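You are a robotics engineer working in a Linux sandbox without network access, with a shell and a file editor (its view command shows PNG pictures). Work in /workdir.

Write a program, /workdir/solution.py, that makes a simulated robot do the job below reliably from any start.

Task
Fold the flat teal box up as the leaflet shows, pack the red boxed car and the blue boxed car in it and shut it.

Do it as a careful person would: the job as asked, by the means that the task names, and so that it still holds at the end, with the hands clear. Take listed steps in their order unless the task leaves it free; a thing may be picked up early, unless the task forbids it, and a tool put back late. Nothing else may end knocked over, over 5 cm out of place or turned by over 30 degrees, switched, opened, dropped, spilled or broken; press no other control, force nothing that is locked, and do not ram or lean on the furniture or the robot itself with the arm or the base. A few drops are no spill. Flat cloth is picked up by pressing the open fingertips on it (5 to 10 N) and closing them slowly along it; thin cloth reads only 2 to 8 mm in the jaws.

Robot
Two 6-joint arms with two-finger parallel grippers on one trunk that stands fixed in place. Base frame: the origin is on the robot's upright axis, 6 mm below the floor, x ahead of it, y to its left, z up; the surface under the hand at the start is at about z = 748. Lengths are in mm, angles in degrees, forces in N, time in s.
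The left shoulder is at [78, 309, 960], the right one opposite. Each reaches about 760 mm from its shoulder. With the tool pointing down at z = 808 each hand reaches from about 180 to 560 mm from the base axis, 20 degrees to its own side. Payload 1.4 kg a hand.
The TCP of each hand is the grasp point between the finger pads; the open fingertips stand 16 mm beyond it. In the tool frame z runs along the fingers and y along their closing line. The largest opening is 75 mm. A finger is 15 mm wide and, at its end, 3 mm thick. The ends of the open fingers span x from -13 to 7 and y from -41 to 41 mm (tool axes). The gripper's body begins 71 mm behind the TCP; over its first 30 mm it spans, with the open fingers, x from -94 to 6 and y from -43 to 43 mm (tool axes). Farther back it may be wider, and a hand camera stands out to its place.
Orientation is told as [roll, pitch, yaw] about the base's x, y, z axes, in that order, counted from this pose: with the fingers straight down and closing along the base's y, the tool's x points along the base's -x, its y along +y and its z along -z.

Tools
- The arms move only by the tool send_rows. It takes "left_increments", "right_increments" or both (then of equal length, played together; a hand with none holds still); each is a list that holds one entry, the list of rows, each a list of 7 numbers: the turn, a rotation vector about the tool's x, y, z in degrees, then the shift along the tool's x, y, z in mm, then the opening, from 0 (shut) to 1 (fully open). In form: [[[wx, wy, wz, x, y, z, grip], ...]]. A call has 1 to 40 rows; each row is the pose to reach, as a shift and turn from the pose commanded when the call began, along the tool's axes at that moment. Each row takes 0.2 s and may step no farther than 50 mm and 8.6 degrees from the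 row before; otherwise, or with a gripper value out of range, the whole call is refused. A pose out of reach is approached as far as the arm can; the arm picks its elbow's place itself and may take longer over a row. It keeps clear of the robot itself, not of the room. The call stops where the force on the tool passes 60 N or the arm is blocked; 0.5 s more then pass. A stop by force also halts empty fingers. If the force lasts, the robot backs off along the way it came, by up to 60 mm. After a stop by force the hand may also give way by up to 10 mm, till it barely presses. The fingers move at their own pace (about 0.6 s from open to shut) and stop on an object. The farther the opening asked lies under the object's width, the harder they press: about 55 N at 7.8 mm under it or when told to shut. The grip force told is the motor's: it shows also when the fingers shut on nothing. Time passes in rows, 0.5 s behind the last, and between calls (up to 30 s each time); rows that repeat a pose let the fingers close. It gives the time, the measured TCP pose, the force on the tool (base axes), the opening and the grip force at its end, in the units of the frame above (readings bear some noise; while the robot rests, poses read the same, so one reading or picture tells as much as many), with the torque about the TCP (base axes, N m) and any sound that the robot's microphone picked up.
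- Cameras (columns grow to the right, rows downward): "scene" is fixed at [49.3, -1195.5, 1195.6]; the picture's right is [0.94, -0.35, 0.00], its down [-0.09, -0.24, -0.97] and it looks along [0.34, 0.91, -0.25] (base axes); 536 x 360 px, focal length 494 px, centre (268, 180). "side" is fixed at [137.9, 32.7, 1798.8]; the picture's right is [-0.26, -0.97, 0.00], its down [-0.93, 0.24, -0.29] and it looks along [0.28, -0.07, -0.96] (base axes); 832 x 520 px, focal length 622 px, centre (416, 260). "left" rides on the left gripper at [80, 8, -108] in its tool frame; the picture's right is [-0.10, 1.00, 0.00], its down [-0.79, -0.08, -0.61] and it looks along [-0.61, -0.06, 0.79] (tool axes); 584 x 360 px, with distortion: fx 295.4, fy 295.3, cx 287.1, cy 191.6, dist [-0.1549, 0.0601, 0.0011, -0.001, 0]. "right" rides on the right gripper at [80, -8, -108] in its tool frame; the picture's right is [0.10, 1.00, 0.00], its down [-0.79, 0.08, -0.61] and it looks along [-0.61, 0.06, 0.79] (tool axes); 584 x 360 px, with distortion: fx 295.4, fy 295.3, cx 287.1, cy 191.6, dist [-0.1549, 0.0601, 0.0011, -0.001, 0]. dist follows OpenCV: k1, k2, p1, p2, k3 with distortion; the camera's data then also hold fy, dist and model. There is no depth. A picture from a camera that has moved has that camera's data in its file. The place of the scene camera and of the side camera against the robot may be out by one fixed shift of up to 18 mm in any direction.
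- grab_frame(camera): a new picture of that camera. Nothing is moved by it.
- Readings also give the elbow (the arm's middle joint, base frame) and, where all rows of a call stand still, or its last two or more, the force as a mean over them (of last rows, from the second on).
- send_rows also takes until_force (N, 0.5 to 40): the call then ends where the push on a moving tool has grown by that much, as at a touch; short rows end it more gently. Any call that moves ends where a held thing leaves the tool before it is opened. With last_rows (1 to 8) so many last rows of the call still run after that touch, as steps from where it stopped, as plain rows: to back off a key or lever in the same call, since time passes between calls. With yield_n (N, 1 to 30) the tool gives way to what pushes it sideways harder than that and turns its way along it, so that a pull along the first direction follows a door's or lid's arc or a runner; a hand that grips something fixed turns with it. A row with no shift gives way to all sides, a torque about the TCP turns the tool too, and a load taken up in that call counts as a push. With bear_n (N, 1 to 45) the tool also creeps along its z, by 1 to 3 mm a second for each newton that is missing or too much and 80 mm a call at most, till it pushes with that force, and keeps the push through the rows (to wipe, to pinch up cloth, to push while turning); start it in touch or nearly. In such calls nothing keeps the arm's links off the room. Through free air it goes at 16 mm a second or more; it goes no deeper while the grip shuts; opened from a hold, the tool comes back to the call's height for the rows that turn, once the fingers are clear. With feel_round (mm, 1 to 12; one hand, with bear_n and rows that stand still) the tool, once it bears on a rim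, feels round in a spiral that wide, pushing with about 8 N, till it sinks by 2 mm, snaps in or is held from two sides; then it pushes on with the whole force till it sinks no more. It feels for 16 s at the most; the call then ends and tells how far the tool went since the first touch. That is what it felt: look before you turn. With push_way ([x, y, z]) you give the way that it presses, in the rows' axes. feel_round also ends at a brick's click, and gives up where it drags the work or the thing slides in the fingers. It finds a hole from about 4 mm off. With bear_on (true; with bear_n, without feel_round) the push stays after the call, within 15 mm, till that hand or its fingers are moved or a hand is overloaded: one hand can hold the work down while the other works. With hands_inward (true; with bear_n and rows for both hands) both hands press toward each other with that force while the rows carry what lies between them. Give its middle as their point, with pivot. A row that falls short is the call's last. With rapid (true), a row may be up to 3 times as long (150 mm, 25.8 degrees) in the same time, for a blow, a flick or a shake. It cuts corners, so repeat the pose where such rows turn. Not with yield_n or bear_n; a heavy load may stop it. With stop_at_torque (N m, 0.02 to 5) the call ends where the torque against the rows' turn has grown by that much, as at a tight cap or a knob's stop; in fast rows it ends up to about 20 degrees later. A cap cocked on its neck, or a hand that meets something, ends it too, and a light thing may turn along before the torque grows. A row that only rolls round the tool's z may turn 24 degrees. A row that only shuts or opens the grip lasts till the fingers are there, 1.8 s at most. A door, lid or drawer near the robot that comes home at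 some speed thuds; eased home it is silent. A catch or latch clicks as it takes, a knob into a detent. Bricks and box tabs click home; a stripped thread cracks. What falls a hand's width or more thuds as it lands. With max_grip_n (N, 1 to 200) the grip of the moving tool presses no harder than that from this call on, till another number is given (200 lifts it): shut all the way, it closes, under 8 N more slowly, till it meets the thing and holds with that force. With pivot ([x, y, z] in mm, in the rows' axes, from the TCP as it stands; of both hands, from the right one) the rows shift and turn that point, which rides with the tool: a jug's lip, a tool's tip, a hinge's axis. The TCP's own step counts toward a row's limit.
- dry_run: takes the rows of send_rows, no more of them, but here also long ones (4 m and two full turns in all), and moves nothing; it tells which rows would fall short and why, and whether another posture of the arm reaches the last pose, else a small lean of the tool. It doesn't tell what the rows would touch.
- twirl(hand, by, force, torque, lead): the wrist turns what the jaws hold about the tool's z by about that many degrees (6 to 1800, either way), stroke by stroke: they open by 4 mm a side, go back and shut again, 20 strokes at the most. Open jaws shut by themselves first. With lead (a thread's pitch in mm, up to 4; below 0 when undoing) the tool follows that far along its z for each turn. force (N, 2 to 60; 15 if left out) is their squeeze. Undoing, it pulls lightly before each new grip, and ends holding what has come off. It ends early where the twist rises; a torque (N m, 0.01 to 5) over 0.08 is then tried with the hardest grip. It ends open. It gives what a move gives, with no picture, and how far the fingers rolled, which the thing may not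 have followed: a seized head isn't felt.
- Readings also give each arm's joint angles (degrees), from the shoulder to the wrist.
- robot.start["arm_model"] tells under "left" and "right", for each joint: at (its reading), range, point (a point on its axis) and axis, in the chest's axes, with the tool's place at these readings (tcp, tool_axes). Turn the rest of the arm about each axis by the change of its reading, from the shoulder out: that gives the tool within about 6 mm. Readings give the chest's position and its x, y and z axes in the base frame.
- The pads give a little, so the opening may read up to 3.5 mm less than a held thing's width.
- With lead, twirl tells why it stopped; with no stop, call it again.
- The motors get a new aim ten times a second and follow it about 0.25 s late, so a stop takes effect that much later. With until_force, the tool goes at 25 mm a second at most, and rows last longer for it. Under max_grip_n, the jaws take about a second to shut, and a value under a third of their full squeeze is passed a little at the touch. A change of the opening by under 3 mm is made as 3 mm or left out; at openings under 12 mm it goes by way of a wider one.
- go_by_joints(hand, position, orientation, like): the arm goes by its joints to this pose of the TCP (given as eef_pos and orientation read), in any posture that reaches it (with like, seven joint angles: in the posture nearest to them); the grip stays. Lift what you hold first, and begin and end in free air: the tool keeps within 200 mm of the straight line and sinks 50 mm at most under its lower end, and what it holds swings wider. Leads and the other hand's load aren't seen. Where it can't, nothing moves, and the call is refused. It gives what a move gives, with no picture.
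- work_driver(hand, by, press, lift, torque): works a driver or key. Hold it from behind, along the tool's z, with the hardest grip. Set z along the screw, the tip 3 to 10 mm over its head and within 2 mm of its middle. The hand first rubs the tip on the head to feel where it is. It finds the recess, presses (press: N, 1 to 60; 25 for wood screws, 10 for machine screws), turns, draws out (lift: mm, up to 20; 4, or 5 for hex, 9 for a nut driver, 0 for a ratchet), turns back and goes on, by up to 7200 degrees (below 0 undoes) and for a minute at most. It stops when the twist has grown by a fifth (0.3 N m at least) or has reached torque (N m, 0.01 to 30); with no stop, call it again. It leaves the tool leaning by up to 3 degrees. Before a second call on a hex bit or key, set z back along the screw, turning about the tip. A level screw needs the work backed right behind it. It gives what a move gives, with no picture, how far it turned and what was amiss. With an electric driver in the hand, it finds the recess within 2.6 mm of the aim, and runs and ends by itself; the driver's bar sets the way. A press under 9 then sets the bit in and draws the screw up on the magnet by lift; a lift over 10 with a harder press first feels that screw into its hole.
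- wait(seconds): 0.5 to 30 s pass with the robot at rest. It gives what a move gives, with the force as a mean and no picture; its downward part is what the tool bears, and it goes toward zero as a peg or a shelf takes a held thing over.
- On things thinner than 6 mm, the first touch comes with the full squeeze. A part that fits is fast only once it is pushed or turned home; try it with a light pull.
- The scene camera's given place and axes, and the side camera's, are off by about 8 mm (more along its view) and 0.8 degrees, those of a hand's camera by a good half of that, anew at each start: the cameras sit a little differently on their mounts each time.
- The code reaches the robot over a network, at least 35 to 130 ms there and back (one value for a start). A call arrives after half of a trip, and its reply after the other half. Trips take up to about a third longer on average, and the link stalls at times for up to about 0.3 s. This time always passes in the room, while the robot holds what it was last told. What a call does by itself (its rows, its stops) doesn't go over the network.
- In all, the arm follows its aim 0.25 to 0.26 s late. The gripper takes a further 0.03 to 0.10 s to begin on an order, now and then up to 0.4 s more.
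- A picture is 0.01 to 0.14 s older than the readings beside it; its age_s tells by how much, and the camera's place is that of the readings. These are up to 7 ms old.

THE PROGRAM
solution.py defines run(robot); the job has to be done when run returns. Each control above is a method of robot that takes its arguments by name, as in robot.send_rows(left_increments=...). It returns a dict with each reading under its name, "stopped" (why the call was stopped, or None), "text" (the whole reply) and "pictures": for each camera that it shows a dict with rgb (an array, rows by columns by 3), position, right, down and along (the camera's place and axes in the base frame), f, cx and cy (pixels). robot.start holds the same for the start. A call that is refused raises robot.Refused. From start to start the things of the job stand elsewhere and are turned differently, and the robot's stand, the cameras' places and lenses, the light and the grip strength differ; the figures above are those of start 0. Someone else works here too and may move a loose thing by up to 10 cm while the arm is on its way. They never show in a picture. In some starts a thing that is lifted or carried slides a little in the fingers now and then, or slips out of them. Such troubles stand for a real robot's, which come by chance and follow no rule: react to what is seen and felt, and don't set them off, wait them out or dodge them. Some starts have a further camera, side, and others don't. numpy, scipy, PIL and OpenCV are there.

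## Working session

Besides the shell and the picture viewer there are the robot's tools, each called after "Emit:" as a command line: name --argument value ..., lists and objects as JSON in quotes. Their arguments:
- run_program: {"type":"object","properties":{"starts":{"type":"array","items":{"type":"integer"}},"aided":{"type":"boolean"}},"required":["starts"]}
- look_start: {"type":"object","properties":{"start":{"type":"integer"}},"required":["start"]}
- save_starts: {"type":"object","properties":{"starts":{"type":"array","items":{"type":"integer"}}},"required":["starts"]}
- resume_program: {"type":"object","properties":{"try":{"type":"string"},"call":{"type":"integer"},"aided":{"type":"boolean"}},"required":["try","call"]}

Start 0 reads:
t: 0.0
left_eef_pos: [279.2, 438.0, 1002.1]
left_orientation: [1.2, 0.2, 0.1]
left_ft_force: [-0.2, 0.2, -0.3]
left_torque: [0.02, -0.04, -0.01]
left_grip_width: 75.0
left_finger_force: 0.1
left_joint angles: [-27.1, 5.3, 0.0, 94.1, 80.3, 91.1, -27.0]
left_elbow: [100.0, 320.1, 1223.1]
right_eef_pos: [241.3, -486.1, 988.3]
right_orientation: [-0.6, 0.0, 0.1]
right_ft_force: [0.2, 0.5, 0.0]
right_torque: [-0.02, 0.0, -0.02]
right_grip_width: 75.0
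right_finger_force: 0.0
right_joint angles: [-39.3, 4.0, 0.0, 98.6, 77.0, 90.5, -39.3]
right_elbow: [89.9, -324.1, 1223.1]
chest position: [-0.0, 0.0, 960.0]
chest axes: [[1.0, 0.0, 0.0], [0.0, 1.0, 0.0], [0.0, 0.0, 1.0]]
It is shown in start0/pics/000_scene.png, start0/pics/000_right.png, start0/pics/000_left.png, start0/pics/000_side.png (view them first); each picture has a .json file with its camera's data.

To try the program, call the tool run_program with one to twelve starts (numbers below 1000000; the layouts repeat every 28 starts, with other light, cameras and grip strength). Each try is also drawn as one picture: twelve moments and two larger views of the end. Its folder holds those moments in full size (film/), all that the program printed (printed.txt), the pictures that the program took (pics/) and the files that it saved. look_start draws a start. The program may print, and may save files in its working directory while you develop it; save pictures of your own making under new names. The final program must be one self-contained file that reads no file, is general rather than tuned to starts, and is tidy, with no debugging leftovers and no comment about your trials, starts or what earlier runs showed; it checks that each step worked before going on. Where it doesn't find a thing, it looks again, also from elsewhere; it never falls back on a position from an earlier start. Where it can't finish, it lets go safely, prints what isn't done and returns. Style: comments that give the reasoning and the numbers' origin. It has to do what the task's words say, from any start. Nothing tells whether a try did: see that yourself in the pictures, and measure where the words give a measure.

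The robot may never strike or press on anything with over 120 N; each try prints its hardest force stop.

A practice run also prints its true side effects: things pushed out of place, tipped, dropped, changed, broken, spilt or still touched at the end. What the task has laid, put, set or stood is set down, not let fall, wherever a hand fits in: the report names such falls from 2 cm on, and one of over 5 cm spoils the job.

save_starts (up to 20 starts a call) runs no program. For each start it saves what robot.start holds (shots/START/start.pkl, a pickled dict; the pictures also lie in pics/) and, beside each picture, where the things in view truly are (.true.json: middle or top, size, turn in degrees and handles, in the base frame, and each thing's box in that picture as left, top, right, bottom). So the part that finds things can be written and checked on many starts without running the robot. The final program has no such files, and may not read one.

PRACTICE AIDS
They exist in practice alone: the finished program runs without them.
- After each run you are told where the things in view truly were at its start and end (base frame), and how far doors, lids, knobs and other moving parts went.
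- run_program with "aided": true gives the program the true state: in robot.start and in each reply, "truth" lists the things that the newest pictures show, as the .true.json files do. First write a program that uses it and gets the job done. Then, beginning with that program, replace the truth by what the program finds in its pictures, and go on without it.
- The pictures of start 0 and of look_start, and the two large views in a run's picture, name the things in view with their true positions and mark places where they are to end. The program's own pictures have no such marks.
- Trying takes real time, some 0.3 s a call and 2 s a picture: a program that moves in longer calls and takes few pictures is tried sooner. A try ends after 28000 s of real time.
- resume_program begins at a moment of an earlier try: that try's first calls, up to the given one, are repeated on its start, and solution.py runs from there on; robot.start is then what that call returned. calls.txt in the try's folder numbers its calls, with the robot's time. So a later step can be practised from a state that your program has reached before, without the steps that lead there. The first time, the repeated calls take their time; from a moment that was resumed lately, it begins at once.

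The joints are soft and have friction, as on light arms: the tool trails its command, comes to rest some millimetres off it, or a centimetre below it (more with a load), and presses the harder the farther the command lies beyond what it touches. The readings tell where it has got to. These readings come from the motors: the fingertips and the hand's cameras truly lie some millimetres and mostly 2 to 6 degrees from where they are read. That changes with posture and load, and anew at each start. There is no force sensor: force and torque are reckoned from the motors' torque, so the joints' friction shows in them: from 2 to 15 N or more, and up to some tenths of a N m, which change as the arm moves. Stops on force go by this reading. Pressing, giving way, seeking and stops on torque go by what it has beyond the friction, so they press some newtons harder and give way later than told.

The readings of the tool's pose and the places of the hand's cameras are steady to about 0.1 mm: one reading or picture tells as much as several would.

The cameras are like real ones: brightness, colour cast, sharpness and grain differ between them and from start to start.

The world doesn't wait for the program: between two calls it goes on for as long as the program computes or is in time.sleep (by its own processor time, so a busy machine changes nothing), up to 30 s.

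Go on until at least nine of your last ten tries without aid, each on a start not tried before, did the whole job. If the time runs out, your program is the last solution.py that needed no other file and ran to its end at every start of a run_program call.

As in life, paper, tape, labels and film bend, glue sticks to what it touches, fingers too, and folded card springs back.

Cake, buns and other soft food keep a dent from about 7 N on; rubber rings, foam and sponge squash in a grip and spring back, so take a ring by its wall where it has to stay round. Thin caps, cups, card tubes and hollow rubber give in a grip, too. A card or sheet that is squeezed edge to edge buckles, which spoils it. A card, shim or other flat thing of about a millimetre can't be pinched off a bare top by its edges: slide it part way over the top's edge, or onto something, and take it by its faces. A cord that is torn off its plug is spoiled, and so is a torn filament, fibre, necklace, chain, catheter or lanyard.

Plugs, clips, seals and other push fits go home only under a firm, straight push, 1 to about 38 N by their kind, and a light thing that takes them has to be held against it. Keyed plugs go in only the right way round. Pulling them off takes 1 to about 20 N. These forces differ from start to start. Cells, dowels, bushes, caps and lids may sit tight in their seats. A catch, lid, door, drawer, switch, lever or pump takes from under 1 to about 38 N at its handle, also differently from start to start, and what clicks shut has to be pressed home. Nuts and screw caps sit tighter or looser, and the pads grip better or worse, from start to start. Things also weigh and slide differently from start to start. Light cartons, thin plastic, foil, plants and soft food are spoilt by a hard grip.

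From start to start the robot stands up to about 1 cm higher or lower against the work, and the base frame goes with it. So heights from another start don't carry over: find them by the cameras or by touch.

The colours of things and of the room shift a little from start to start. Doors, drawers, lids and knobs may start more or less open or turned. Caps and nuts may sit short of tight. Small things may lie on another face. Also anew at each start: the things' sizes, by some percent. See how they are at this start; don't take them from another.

```bash
cd /workdir; ls -laR . | head -50; cat start0/pics/*.json; nproc; free -g
```

```text
.:
total 16
drwxr-xr-x  4 agent agent 4096 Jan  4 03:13 .
drwxr-xr-x 22 root  root  4096 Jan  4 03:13 ..
drwxr-xr-x  2 agent agent 4096 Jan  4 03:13 pics
drwxr-xr-x  3 agent agent 4096 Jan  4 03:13 start0

./pics:
total 8
drwxr-xr-x 2 agent agent 4096 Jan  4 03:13 .
drwxr-xr-x 4 agent agent 4096 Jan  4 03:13 ..

./start0:
total 12
drwxr-xr-x 3 agent agent 4096 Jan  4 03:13 .
drwxr-xr-x 4 agent agent 4096 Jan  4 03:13 ..
drwxr-xr-x 2 agent agent 4096 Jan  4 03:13 pics

./start0/pics:
total 1756
drwxr-xr-x 2 agent agent   4096 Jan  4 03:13 .
drwxr-xr-x 3 agent agent   4096 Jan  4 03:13 ..
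-rw-r--r-- 1 agent agent    274 Jan  1  1970 000_left.json
-rw-r--r-- 1 agent agent 341305 Jan  1  1970 000_left.png
-rw-r--r-- 1 agent agent    273 Jan  1  1970 000_right.json
-rw-r--r-- 1 agent agent 282690 Jan  1  1970 000_right.png
-rw-r--r-- 1 agent agent    197 Jan  1  1970 000_scene.json
-rw-r--r-- 1 agent agent 331024 Jan  1  1970 000_scene.png
-rw-r--r-- 1 agent agent    195 Jan  1  1970 000_side.json
-rw-r--r-- 1 agent agent 807396 Jan  1  1970 000_side.png
{"position": [199.4, 443.0, 1110.5], "right": [0.095, 0.9952, 0.0202], "down": [0.7902, -0.0877, 0.6066], "along": [0.6055, -0.0416, -0.7948], "f": 295.4, "cx": 287.1, "cy": 191.6, "fy": 295.3, "dist": [-0.1549, 0.0601, 0.0011, -0.001, 0], "model": "radial", "age_s": 0.027}{"position": [161.9, -493.6, 1096.4], "right": [-0.0999, 0.995, -0.0105], "down": [0.787, 0.0855, 0.611], "along": [0.6087, 0.0528, -0.7916], "f": 295.4, "cx": 287.1, "cy": 191.6, "fy": 295.3, "dist": [-0.1549, 0.0601, 0.0011, -0.001, 0], "model": "radial", "age_s": 0.026}{"position": [49.3, -1195.5, 1195.6], "right": [0.9374, -0.3483, 0.0], "down": [-0.0883, -0.2376, -0.9673], "along": [0.3369, 0.9068, -0.2535], "f": 494.5, "cx": 268.0, "cy": 180.0, "age_s": 0.037}{"position": [137.9, 32.7, 1798.8], "right": [-0.2551, -0.9669, 0.0], "down": [-0.9261, 0.2444, -0.2874], "along": [0.2778, -0.0733, -0.9578], "f": 622.2, "cx": 416.0, "cy": 260.0, "age_s": 0.04}2
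               total        used        free      shared  buff/cache   available
Mem:               3           0           3           0           0           3
Swap:              0           0           0
```

View /workdir/start0/pics/000_scene.png

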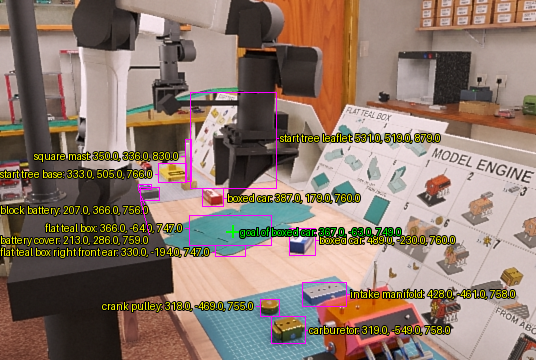

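View /workdir/start0/pics/000_side.png

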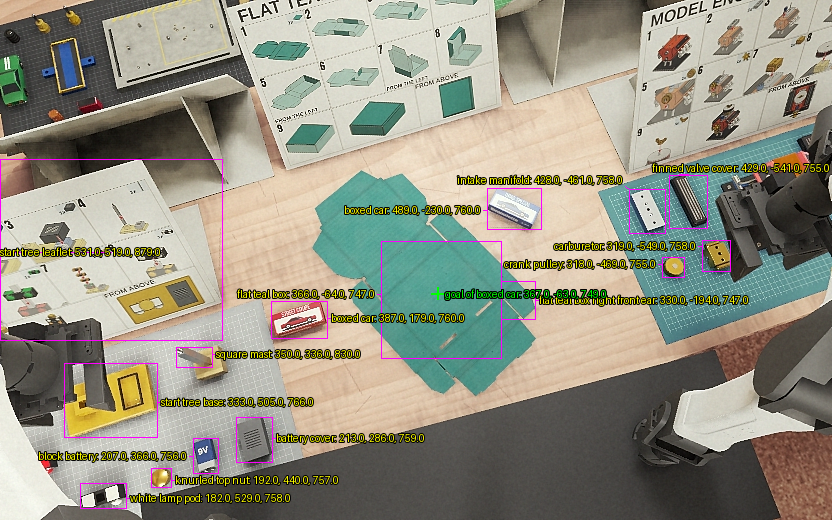

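View /workdir/start0/pics/000_left.png

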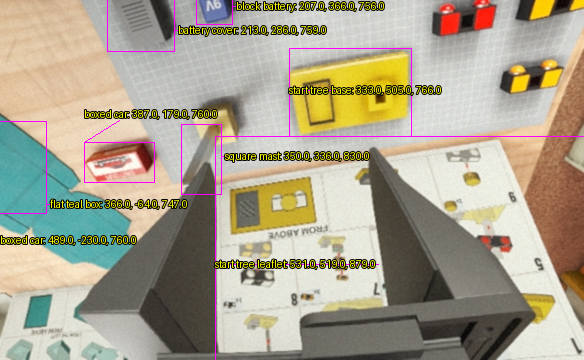

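View /workdir/start0/pics/000_right.png

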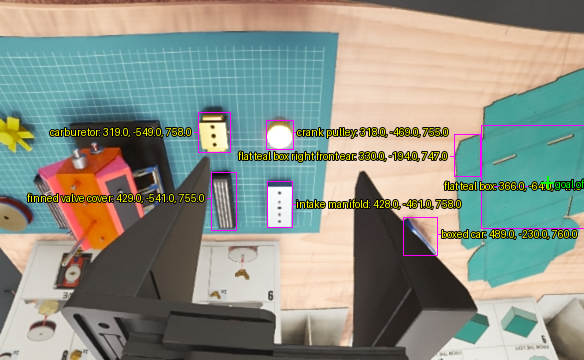

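Emit:
save_starts --starts '[0,1,2,3,4,5,6,7,8,9,10,11,12,13,14,15,16,17,18,19]'

```text
shots/0: start.pkl, pics/000_scene.true.json, pics/000_right.true.json, pics/000_left.true.json, pics/000_side.true.json
shots/1: start.pkl, pics/000_scene.true.json, pics/000_right.true.json, pics/000_left.true.json, pics/000_side.true.json
shots/2: start.pkl, pics/000_scene.true.json, pics/000_right.true.json, pics/000_left.true.json, pics/000_side.true.json
shots/3: start.pkl, pics/000_scene.true.json, pics/000_right.true.json, pics/000_left.true.json, pics/000_side.true.json
shots/4: start.pkl, pics/000_scene.true.json, pics/000_right.true.json, pics/000_left.true.json, pics/000_side.true.json
shots/5: start.pkl, pics/000_scene.true.json, pics/000_right.true.json, pics/000_left.true.json, pics/000_side.true.json
shots/6: start.pkl, pics/000_scene.true.json, pics/000_right.true.json, pics/000_left.true.json, pics/000_side.true.json
shots/7: start.pkl, pics/000_scene.true.json, pics/000_right.true.json, pics/000_left.true.json, pics/000_side.true.json
shots/8: start.pkl, pics/000_scene.true.json, pics/000_right.true.json, pics/000_left.true.json, pics/000_side.true.json
shots/9: start.pkl, pics/000_scene.true.json, pics/000_right.true.json, pics/000_left.true.json, pics/000_side.true.json
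shots/10: start.pkl, pics/000_scene.true.json, pics/000_right.true.json, pics/000_left.true.json, pics/000_side.true.json
shots/11: start.pkl, pics/000_scene.true.json, pics/000_right.true.json, pics/000_left.true.json, pics/000_side.true.json
shots/12: start.pkl, pics/000_scene.true.json, pics/000_right.true.json, pics/000_left.true.json, pics/000_side.true.json
shots/13: start.pkl, pics/000_scene.true.json, pics/000_right.true.json, pics/000_left.true.json, pics/000_side.true.json
shots/14: start.pkl, pics/000_scene.true.json, pics/000_right.true.json, pics/000_left.true.json, pics/000_side.true.json
shots/15: start.pkl, pics/000_scene.true.json, pics/000_right.true.json, pics/000_left.true.json, pics/000_side.true.json
shots/16: start.pkl, pics/000_scene.true.json, pics/000_right.true.json, pics/000_left.true.json, pics/000_side.true.json
shots/17: start.pkl, pics/000_scene.true.json, pics/000_right.true.json, pics/000_left.true.json, pics/000_side.true.json
shots/18: start.pkl, pics/000_scene.true.json, pics/000_right.true.json, pics/000_left.true.json, pics/000_side.true.json
shots/19: start.pkl, pics/000_scene.true.json, pics/000_right.true.json, pics/000_left.true.json, pics/000_side.true.json
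```

```bash
cd /workdir; python3 -c "import sys, cv2, scipy, numpy; print(sys.version, cv2.__version__, scipy.__version__, numpy.__version__)"; pip list 2>/dev/null
```

```text
3.13.15 (main, Aug  5 2026, 12:25:43) [GCC 15.3.0] 4.12.0 1.16.1 2.3.5
```

Emit:
save_starts --starts '[20,21,22,23,24,25,26,27]'

```text
shots/20: start.pkl, pics/000_scene.true.json, pics/000_right.true.json, pics/000_left.true.json, pics/000_side.true.json
shots/21: start.pkl, pics/000_scene.true.json, pics/000_right.true.json, pics/000_left.true.json, pics/000_side.true.json
shots/22: start.pkl, pics/000_scene.true.json, pics/000_right.true.json, pics/000_left.true.json, pics/000_side.true.json
shots/23: start.pkl, pics/000_scene.true.json, pics/000_right.true.json, pics/000_left.true.json, pics/000_side.true.json
shots/24: start.pkl, pics/000_scene.true.json, pics/000_right.true.json, pics/000_left.true.json, pics/000_side.true.json
shots/25: start.pkl, pics/000_scene.true.json, pics/000_right.true.json, pics/000_left.true.json, pics/000_side.true.json
shots/26: start.pkl, pics/000_scene.true.json, pics/000_right.true.json, pics/000_left.true.json, pics/000_side.true.json
shots/27: start.pkl, pics/000_scene.true.json, pics/000_right.true.json, pics/000_left.true.json, pics/000_side.true.json
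```

```bash
cd /workdir; ls shots/0 shots/0/pics shots/1/pics; cat shots/0/pics/000_side.true.json; python3 -c "
import pickle
d=pickle.load(open('shots/0/start.pkl','rb'))
for k,v in d.items():
    if k!='pictures': print(k, repr(v)[:3000])
for k,v in d['pictures'].items(): print(k, {a:(b.shape if a=='rgb' else b) for a,b in v.items()})
"
```

```text
shots/0:
pics
start.pkl

shots/0/pics:
000_left.json
000_left.png
000_left.true.json
000_right.json
000_right.png
000_right.true.json
000_scene.json
000_scene.png
000_scene.true.json
000_side.json
000_side.png
000_side.true.json

shots/1/pics:
000_left.json
000_left.png
000_left.true.json
000_right.json
000_right.png
000_right.true.json
000_scene.json
000_scene.png
000_scene.true.json
000_side.json
000_side.png
000_side.true.json
{"time_s": 0.0, "things": [{"name": "flat teal box", "centre": [366.0, -64.0, 747.0], "size": [153.0, 138.0, 3.0], "yaw": -62.0, "tilt": 0, "foot_top_z": [746.0, 749.0], "box": [381, 241, 501, 358]}, {"name": "boxed car", "centre": [387.0, 179.0, 760.0], "size": [85.0, 35.0, 27.0], "yaw": -87.0, "tilt": 0, "foot_top_z": [746.0, 773.0], "box": [271, 301, 327, 338]}, {"name": "flat teal box inside", "top": [367.0, -63.0, 749.0], "size": [126.0, 101.0], "yaw": -62.0}, {"name": "boxed car", "centre": [489.0, -230.0, 760.0], "size": [85.0, 35.0, 27.0], "yaw": -131.0, "tilt": 0, "foot_top_z": [746.0, 773.0], "box": [487, 188, 541, 229]}, {"name": "square mast", "centre": [350.0, 336.0, 830.0], "size": [12.0, 12.0, 156.0], "yaw": -86.0, "tilt": 0, "foot_top_z": [752.0, 908.0], "box": [176, 347, 212, 367]}, {"name": "crank pulley", "centre": [318.0, -469.0, 755.0], "size": [32.0, 32.0, 15.0], "yaw": -86.0, "tilt": 0, "foot_top_z": [748.0, 762.0], "box": [662, 257, 684, 277]}, {"name": "carburetor", "centre":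 [319.0, -549.0, 758.0], "size": [32.0, 49.0, 21.0], "yaw": -86.0, "tilt": 0, "foot_top_z": [748.0, 769.0], "box": [702, 240, 730, 271]}, {"name": "start tree base", "centre": [333.0, 505.0, 766.0], "size": [137.0, 78.0, 37.0], "yaw": -86.0, "tilt": 0, "foot_top_z": [747.0, 785.0], "box": [64, 363, 157, 437]}, {"name": "knurled top nut", "centre": [192.0, 440.0, 757.0], "size": [26.0, 26.0, 20.0], "yaw": -176.0, "tilt": 0, "foot_top_z": [747.0, 767.0], "box": [151, 468, 171, 487]}, {"name": "block battery", "centre": [207.0, 366.0, 756.0], "size": [26.0, 48.0, 18.0], "yaw": -86.0, "tilt": 0, "foot_top_z": [747.0, 765.0], "box": [193, 438, 218, 473]}, {"name": "white lamp pod", "centre": [182.0, 529.0, 758.0], "size": [58.0, 29.0, 21.0], "yaw": -86.0, "tilt": 0, "foot_top_z": [747.0, 768.0], "box": [80, 483, 126, 508]}, {"name": "battery cover", "centre": [213.0, 286.0, 759.0], "size": [38.0, 60.0, 23.0], "yaw": -86.0, "tilt": 0, "foot_top_z": [747.0, 770.0], "box": [236, 417, 272, 462]}, {"name": "intake manifold", "centre": [428.0, -461.0, 758.0], "size": [34.0, 72.0, 20.0], "yaw": -86.0, "tilt": 0, "foot_top_z": [748.0, 768.0], "box": [629, 189, 665, 233]}, {"name": "finned valve cover", "centre": [429.0, -541.0, 755.0], "size": [26.0, 96.0, 16.0], "yaw": -86.0, "tilt": 0, "foot_top_z": [747.0, 763.0], "box": [669, 175, 707, 228]}, {"name": "start tree leaflet", "centre": [531.0, 519.0, 879.0], "size": [420.0, 193.0, 265.0], "yaw": -86.0, "tilt": 0, "foot_top_z": [746.0, 1011.0], "box": [0, 159, 222, 340]}, {"name": "flat teal box right front ear", "centre": [330.0, -194.0, 747.0], "handles": [[310.0, -200.0, 747.0]], "moves": "turns", "axis": [-0.47, 0.88, 0.0], "pivot": [354.0, -182.0, 747.0], "now": -0.0, "shut_open": [90.0, 0.0], "box": [501, 281, 535, 319]}]}stopped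 None
text 't: 0.0\nleft_eef_pos: [279.2, 438.0, 1002.1]\nleft_orientation: [1.2, 0.2, 0.1]\nleft_ft_force: [-0.2, 0.2, -0.3]\nleft_torque: [0.02, -0.04, -0.01]\nleft_grip_width: 75.0\nleft_finger_force: 0.1\nleft_joint angles: [-27.1, 5.3, 0.0, 94.1, 80.3, 91.1, -27.0]\nleft_elbow: [100.0, 320.1, 1223.1]\nright_eef_pos: [241.3, -486.1, 988.3]\nright_orientation: [-0.6, 0.0, 0.1]\nright_ft_force: [0.2, 0.5, 0.0]\nright_torque: [-0.02, 0.0, -0.02]\nright_grip_width: 75.0\nright_finger_force: 0.0\nright_joint angles: [-39.3, 4.0, 0.0, 98.6, 77.0, 90.5, -39.3]\nright_elbow: [89.9, -324.1, 1223.1]\nchest position: [-0.0, 0.0, 960.0]\nchest axes: [[1.0, 0.0, 0.0], [0.0, 1.0, 0.0], [0.0, 0.0, 1.0]]'
t 0.0
left_eef_pos [279.2, 438.0, 1002.1]
left_orientation [1.2, 0.2, 0.1]
left_ft_force [-0.2, 0.2, -0.3]
left_torque [0.02, -0.04, -0.01]
left_grip_width 75.0
left_finger_force 0.1
left_joint angles [-27.1, 5.3, 0.0, 94.1, 80.3, 91.1, -27.0]
left_elbow [100.0, 320.1, 1223.1]
right_eef_pos [241.3, -486.1, 988.3]
right_orientation [-0.6, 0.0, 0.1]
right_ft_force [0.2, 0.5, 0.0]
right_torque [-0.02, 0.0, -0.02]
right_grip_width 75.0
right_finger_force 0.0
right_joint angles [-39.3, 4.0, 0.0, 98.6, 77.0, 90.5, -39.3]
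right_elbow [89.9, -324.1, 1223.1]
chest position [-0.0, 0.0, 960.0]
chest axes [[1.0, 0.0, 0.0], [0.0, 1.0, 0.0], [0.0, 0.0, 1.0]]
arm_model {'left': {'at': [-27.05, 5.3, 0.0, 94.06, 80.32, 91.13, -27.0], 'range': [[-148.0, 173.0], [-88.0, 118.0], [0.0, 0.0], [2.0, 175.0], [-88.0, 88.0], [2.0, 178.0], [-118.0, 118.0]], 'point': [[60.0, 300.0, -40.9], [77.8, 309.1, 0.0], [77.8, 309.1, 0.0], [99.5, 320.2, 262.9], [323.5, 434.5, 282.2], [359.1, 452.7, 208.4], [323.7, 435.5, 172.9]], 'axis': [[0.0, 0.0, -1.0], [-0.4548, 0.8906, 0.0], [0.0, 0.0, 0.0], [-0.4548, 0.8906, 0.0], [-0.4548, 0.8906, 0.0], [0.8906, 0.4548, 0.0055], [0.0041, -0.0201, 0.9998]], 'slides': [False, False, False, False, False, False, False], 'tcp': [279.2, 438.0, 42.1], 'tool_axes': [[-1.0, -0.001, 0.0041], [-0.0009, 0.9998, 0.0201], [-0.0041, 0.0201, -0.9998]]}, 'right': {'at': [-39.26, 3.96, 0.0, 98.58, 77.03, 90.48, -39.32], 'range': [[-148.0, 173.0], [-88.0, 118.0], [0.0, 0.0], [2.0, 175.0], [-88.0, 88.0], [2.0, 178.0], [-118.0, 118.0]], 'point': [[60.0, -300.0, -40.9], [75.5, -312.6, 0.0], [75.5, -312.6, 0.0], [89.6, -324.2, 263.4], [284.9, -483.8, 268.7], [315.9, -509.1, 195.0], [285.3, -484.5, 159.4]], 'axis': [[0.0, 0.0, 1.0], [0.6328, 0.7743, 0.0], [0.0, 0.0, 0.0], [0.6328, 0.7743, 0.0], [0.6328, 0.7743, 0.0], [-0.7743, 0.6328, -0.0074], [0.0004, -0.0113, -0.9999]], 'slides': [False, False, False, False, False, False, False], 'tcp': [241.3, -486.0, 28.4], 'tool_axes': [[-1.0, -0.001, -0.0004], [-0.001, 0.9999, -0.0113], [0.0004, -0.0113, -0.9999]]}}
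scene {'position': array([   49.3, -1195.5,  1195.6]), 'right': array([ 0.9374, -0.3483,  0.    ]), 'down': array([-0.0883, -0.2376, -0.9673]), 'along': array([ 0.3369,  0.9068, -0.2535]), 'f': 494.5, 'cx': 268.0, 'cy': 180.0, 'age_s': 0.037, 'rgb': (360, 536, 3)}
right {'position': array([ 161.9, -493.6, 1096.4]), 'right': array([-0.0999,  0.995 , -0.0105]), 'down': array([0.787 , 0.0855, 0.611 ]), 'along': array([ 0.6087,  0.0528, -0.7916]), 'f': 295.4, 'cx': 287.1, 'cy': 191.6, 'fy': 295.3, 'dist': array([-0.1549,  0.0601,  0.0011, -0.001 ,  0.    ]), 'model': 'radial', 'age_s': 0.026, 'rgb': (360, 584, 3)}
left {'position': array([ 199.4,  443. , 1110.5]), 'right': array([0.095 , 0.9952, 0.0202]), 'down': array([ 0.7902, -0.0877,  0.6066]), 'along': array([ 0.6055, -0.0416, -0.7948]), 'f': 295.4, 'cx': 287.1, 'cy': 191.6, 'fy': 295.3, 'dist': array([-0.1549,  0.0601,  0.0011, -0.001 ,  0.    ]), 'model': 'radial', 'age_s': 0.027, 'rgb': (360, 584, 3)}
side {'position': array([ 137.9,   32.7, 1798.8]), 'right': array([-0.2551, -0.9669,  0.    ]), 'down': array([-0.9261,  0.2444, -0.2874]), 'along': array([ 0.2778, -0.0733, -0.9578]), 'f': 622.2, 'cx': 416.0, 'cy': 260.0, 'age_s': 0.04, 'rgb': (520, 832, 3)}
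```

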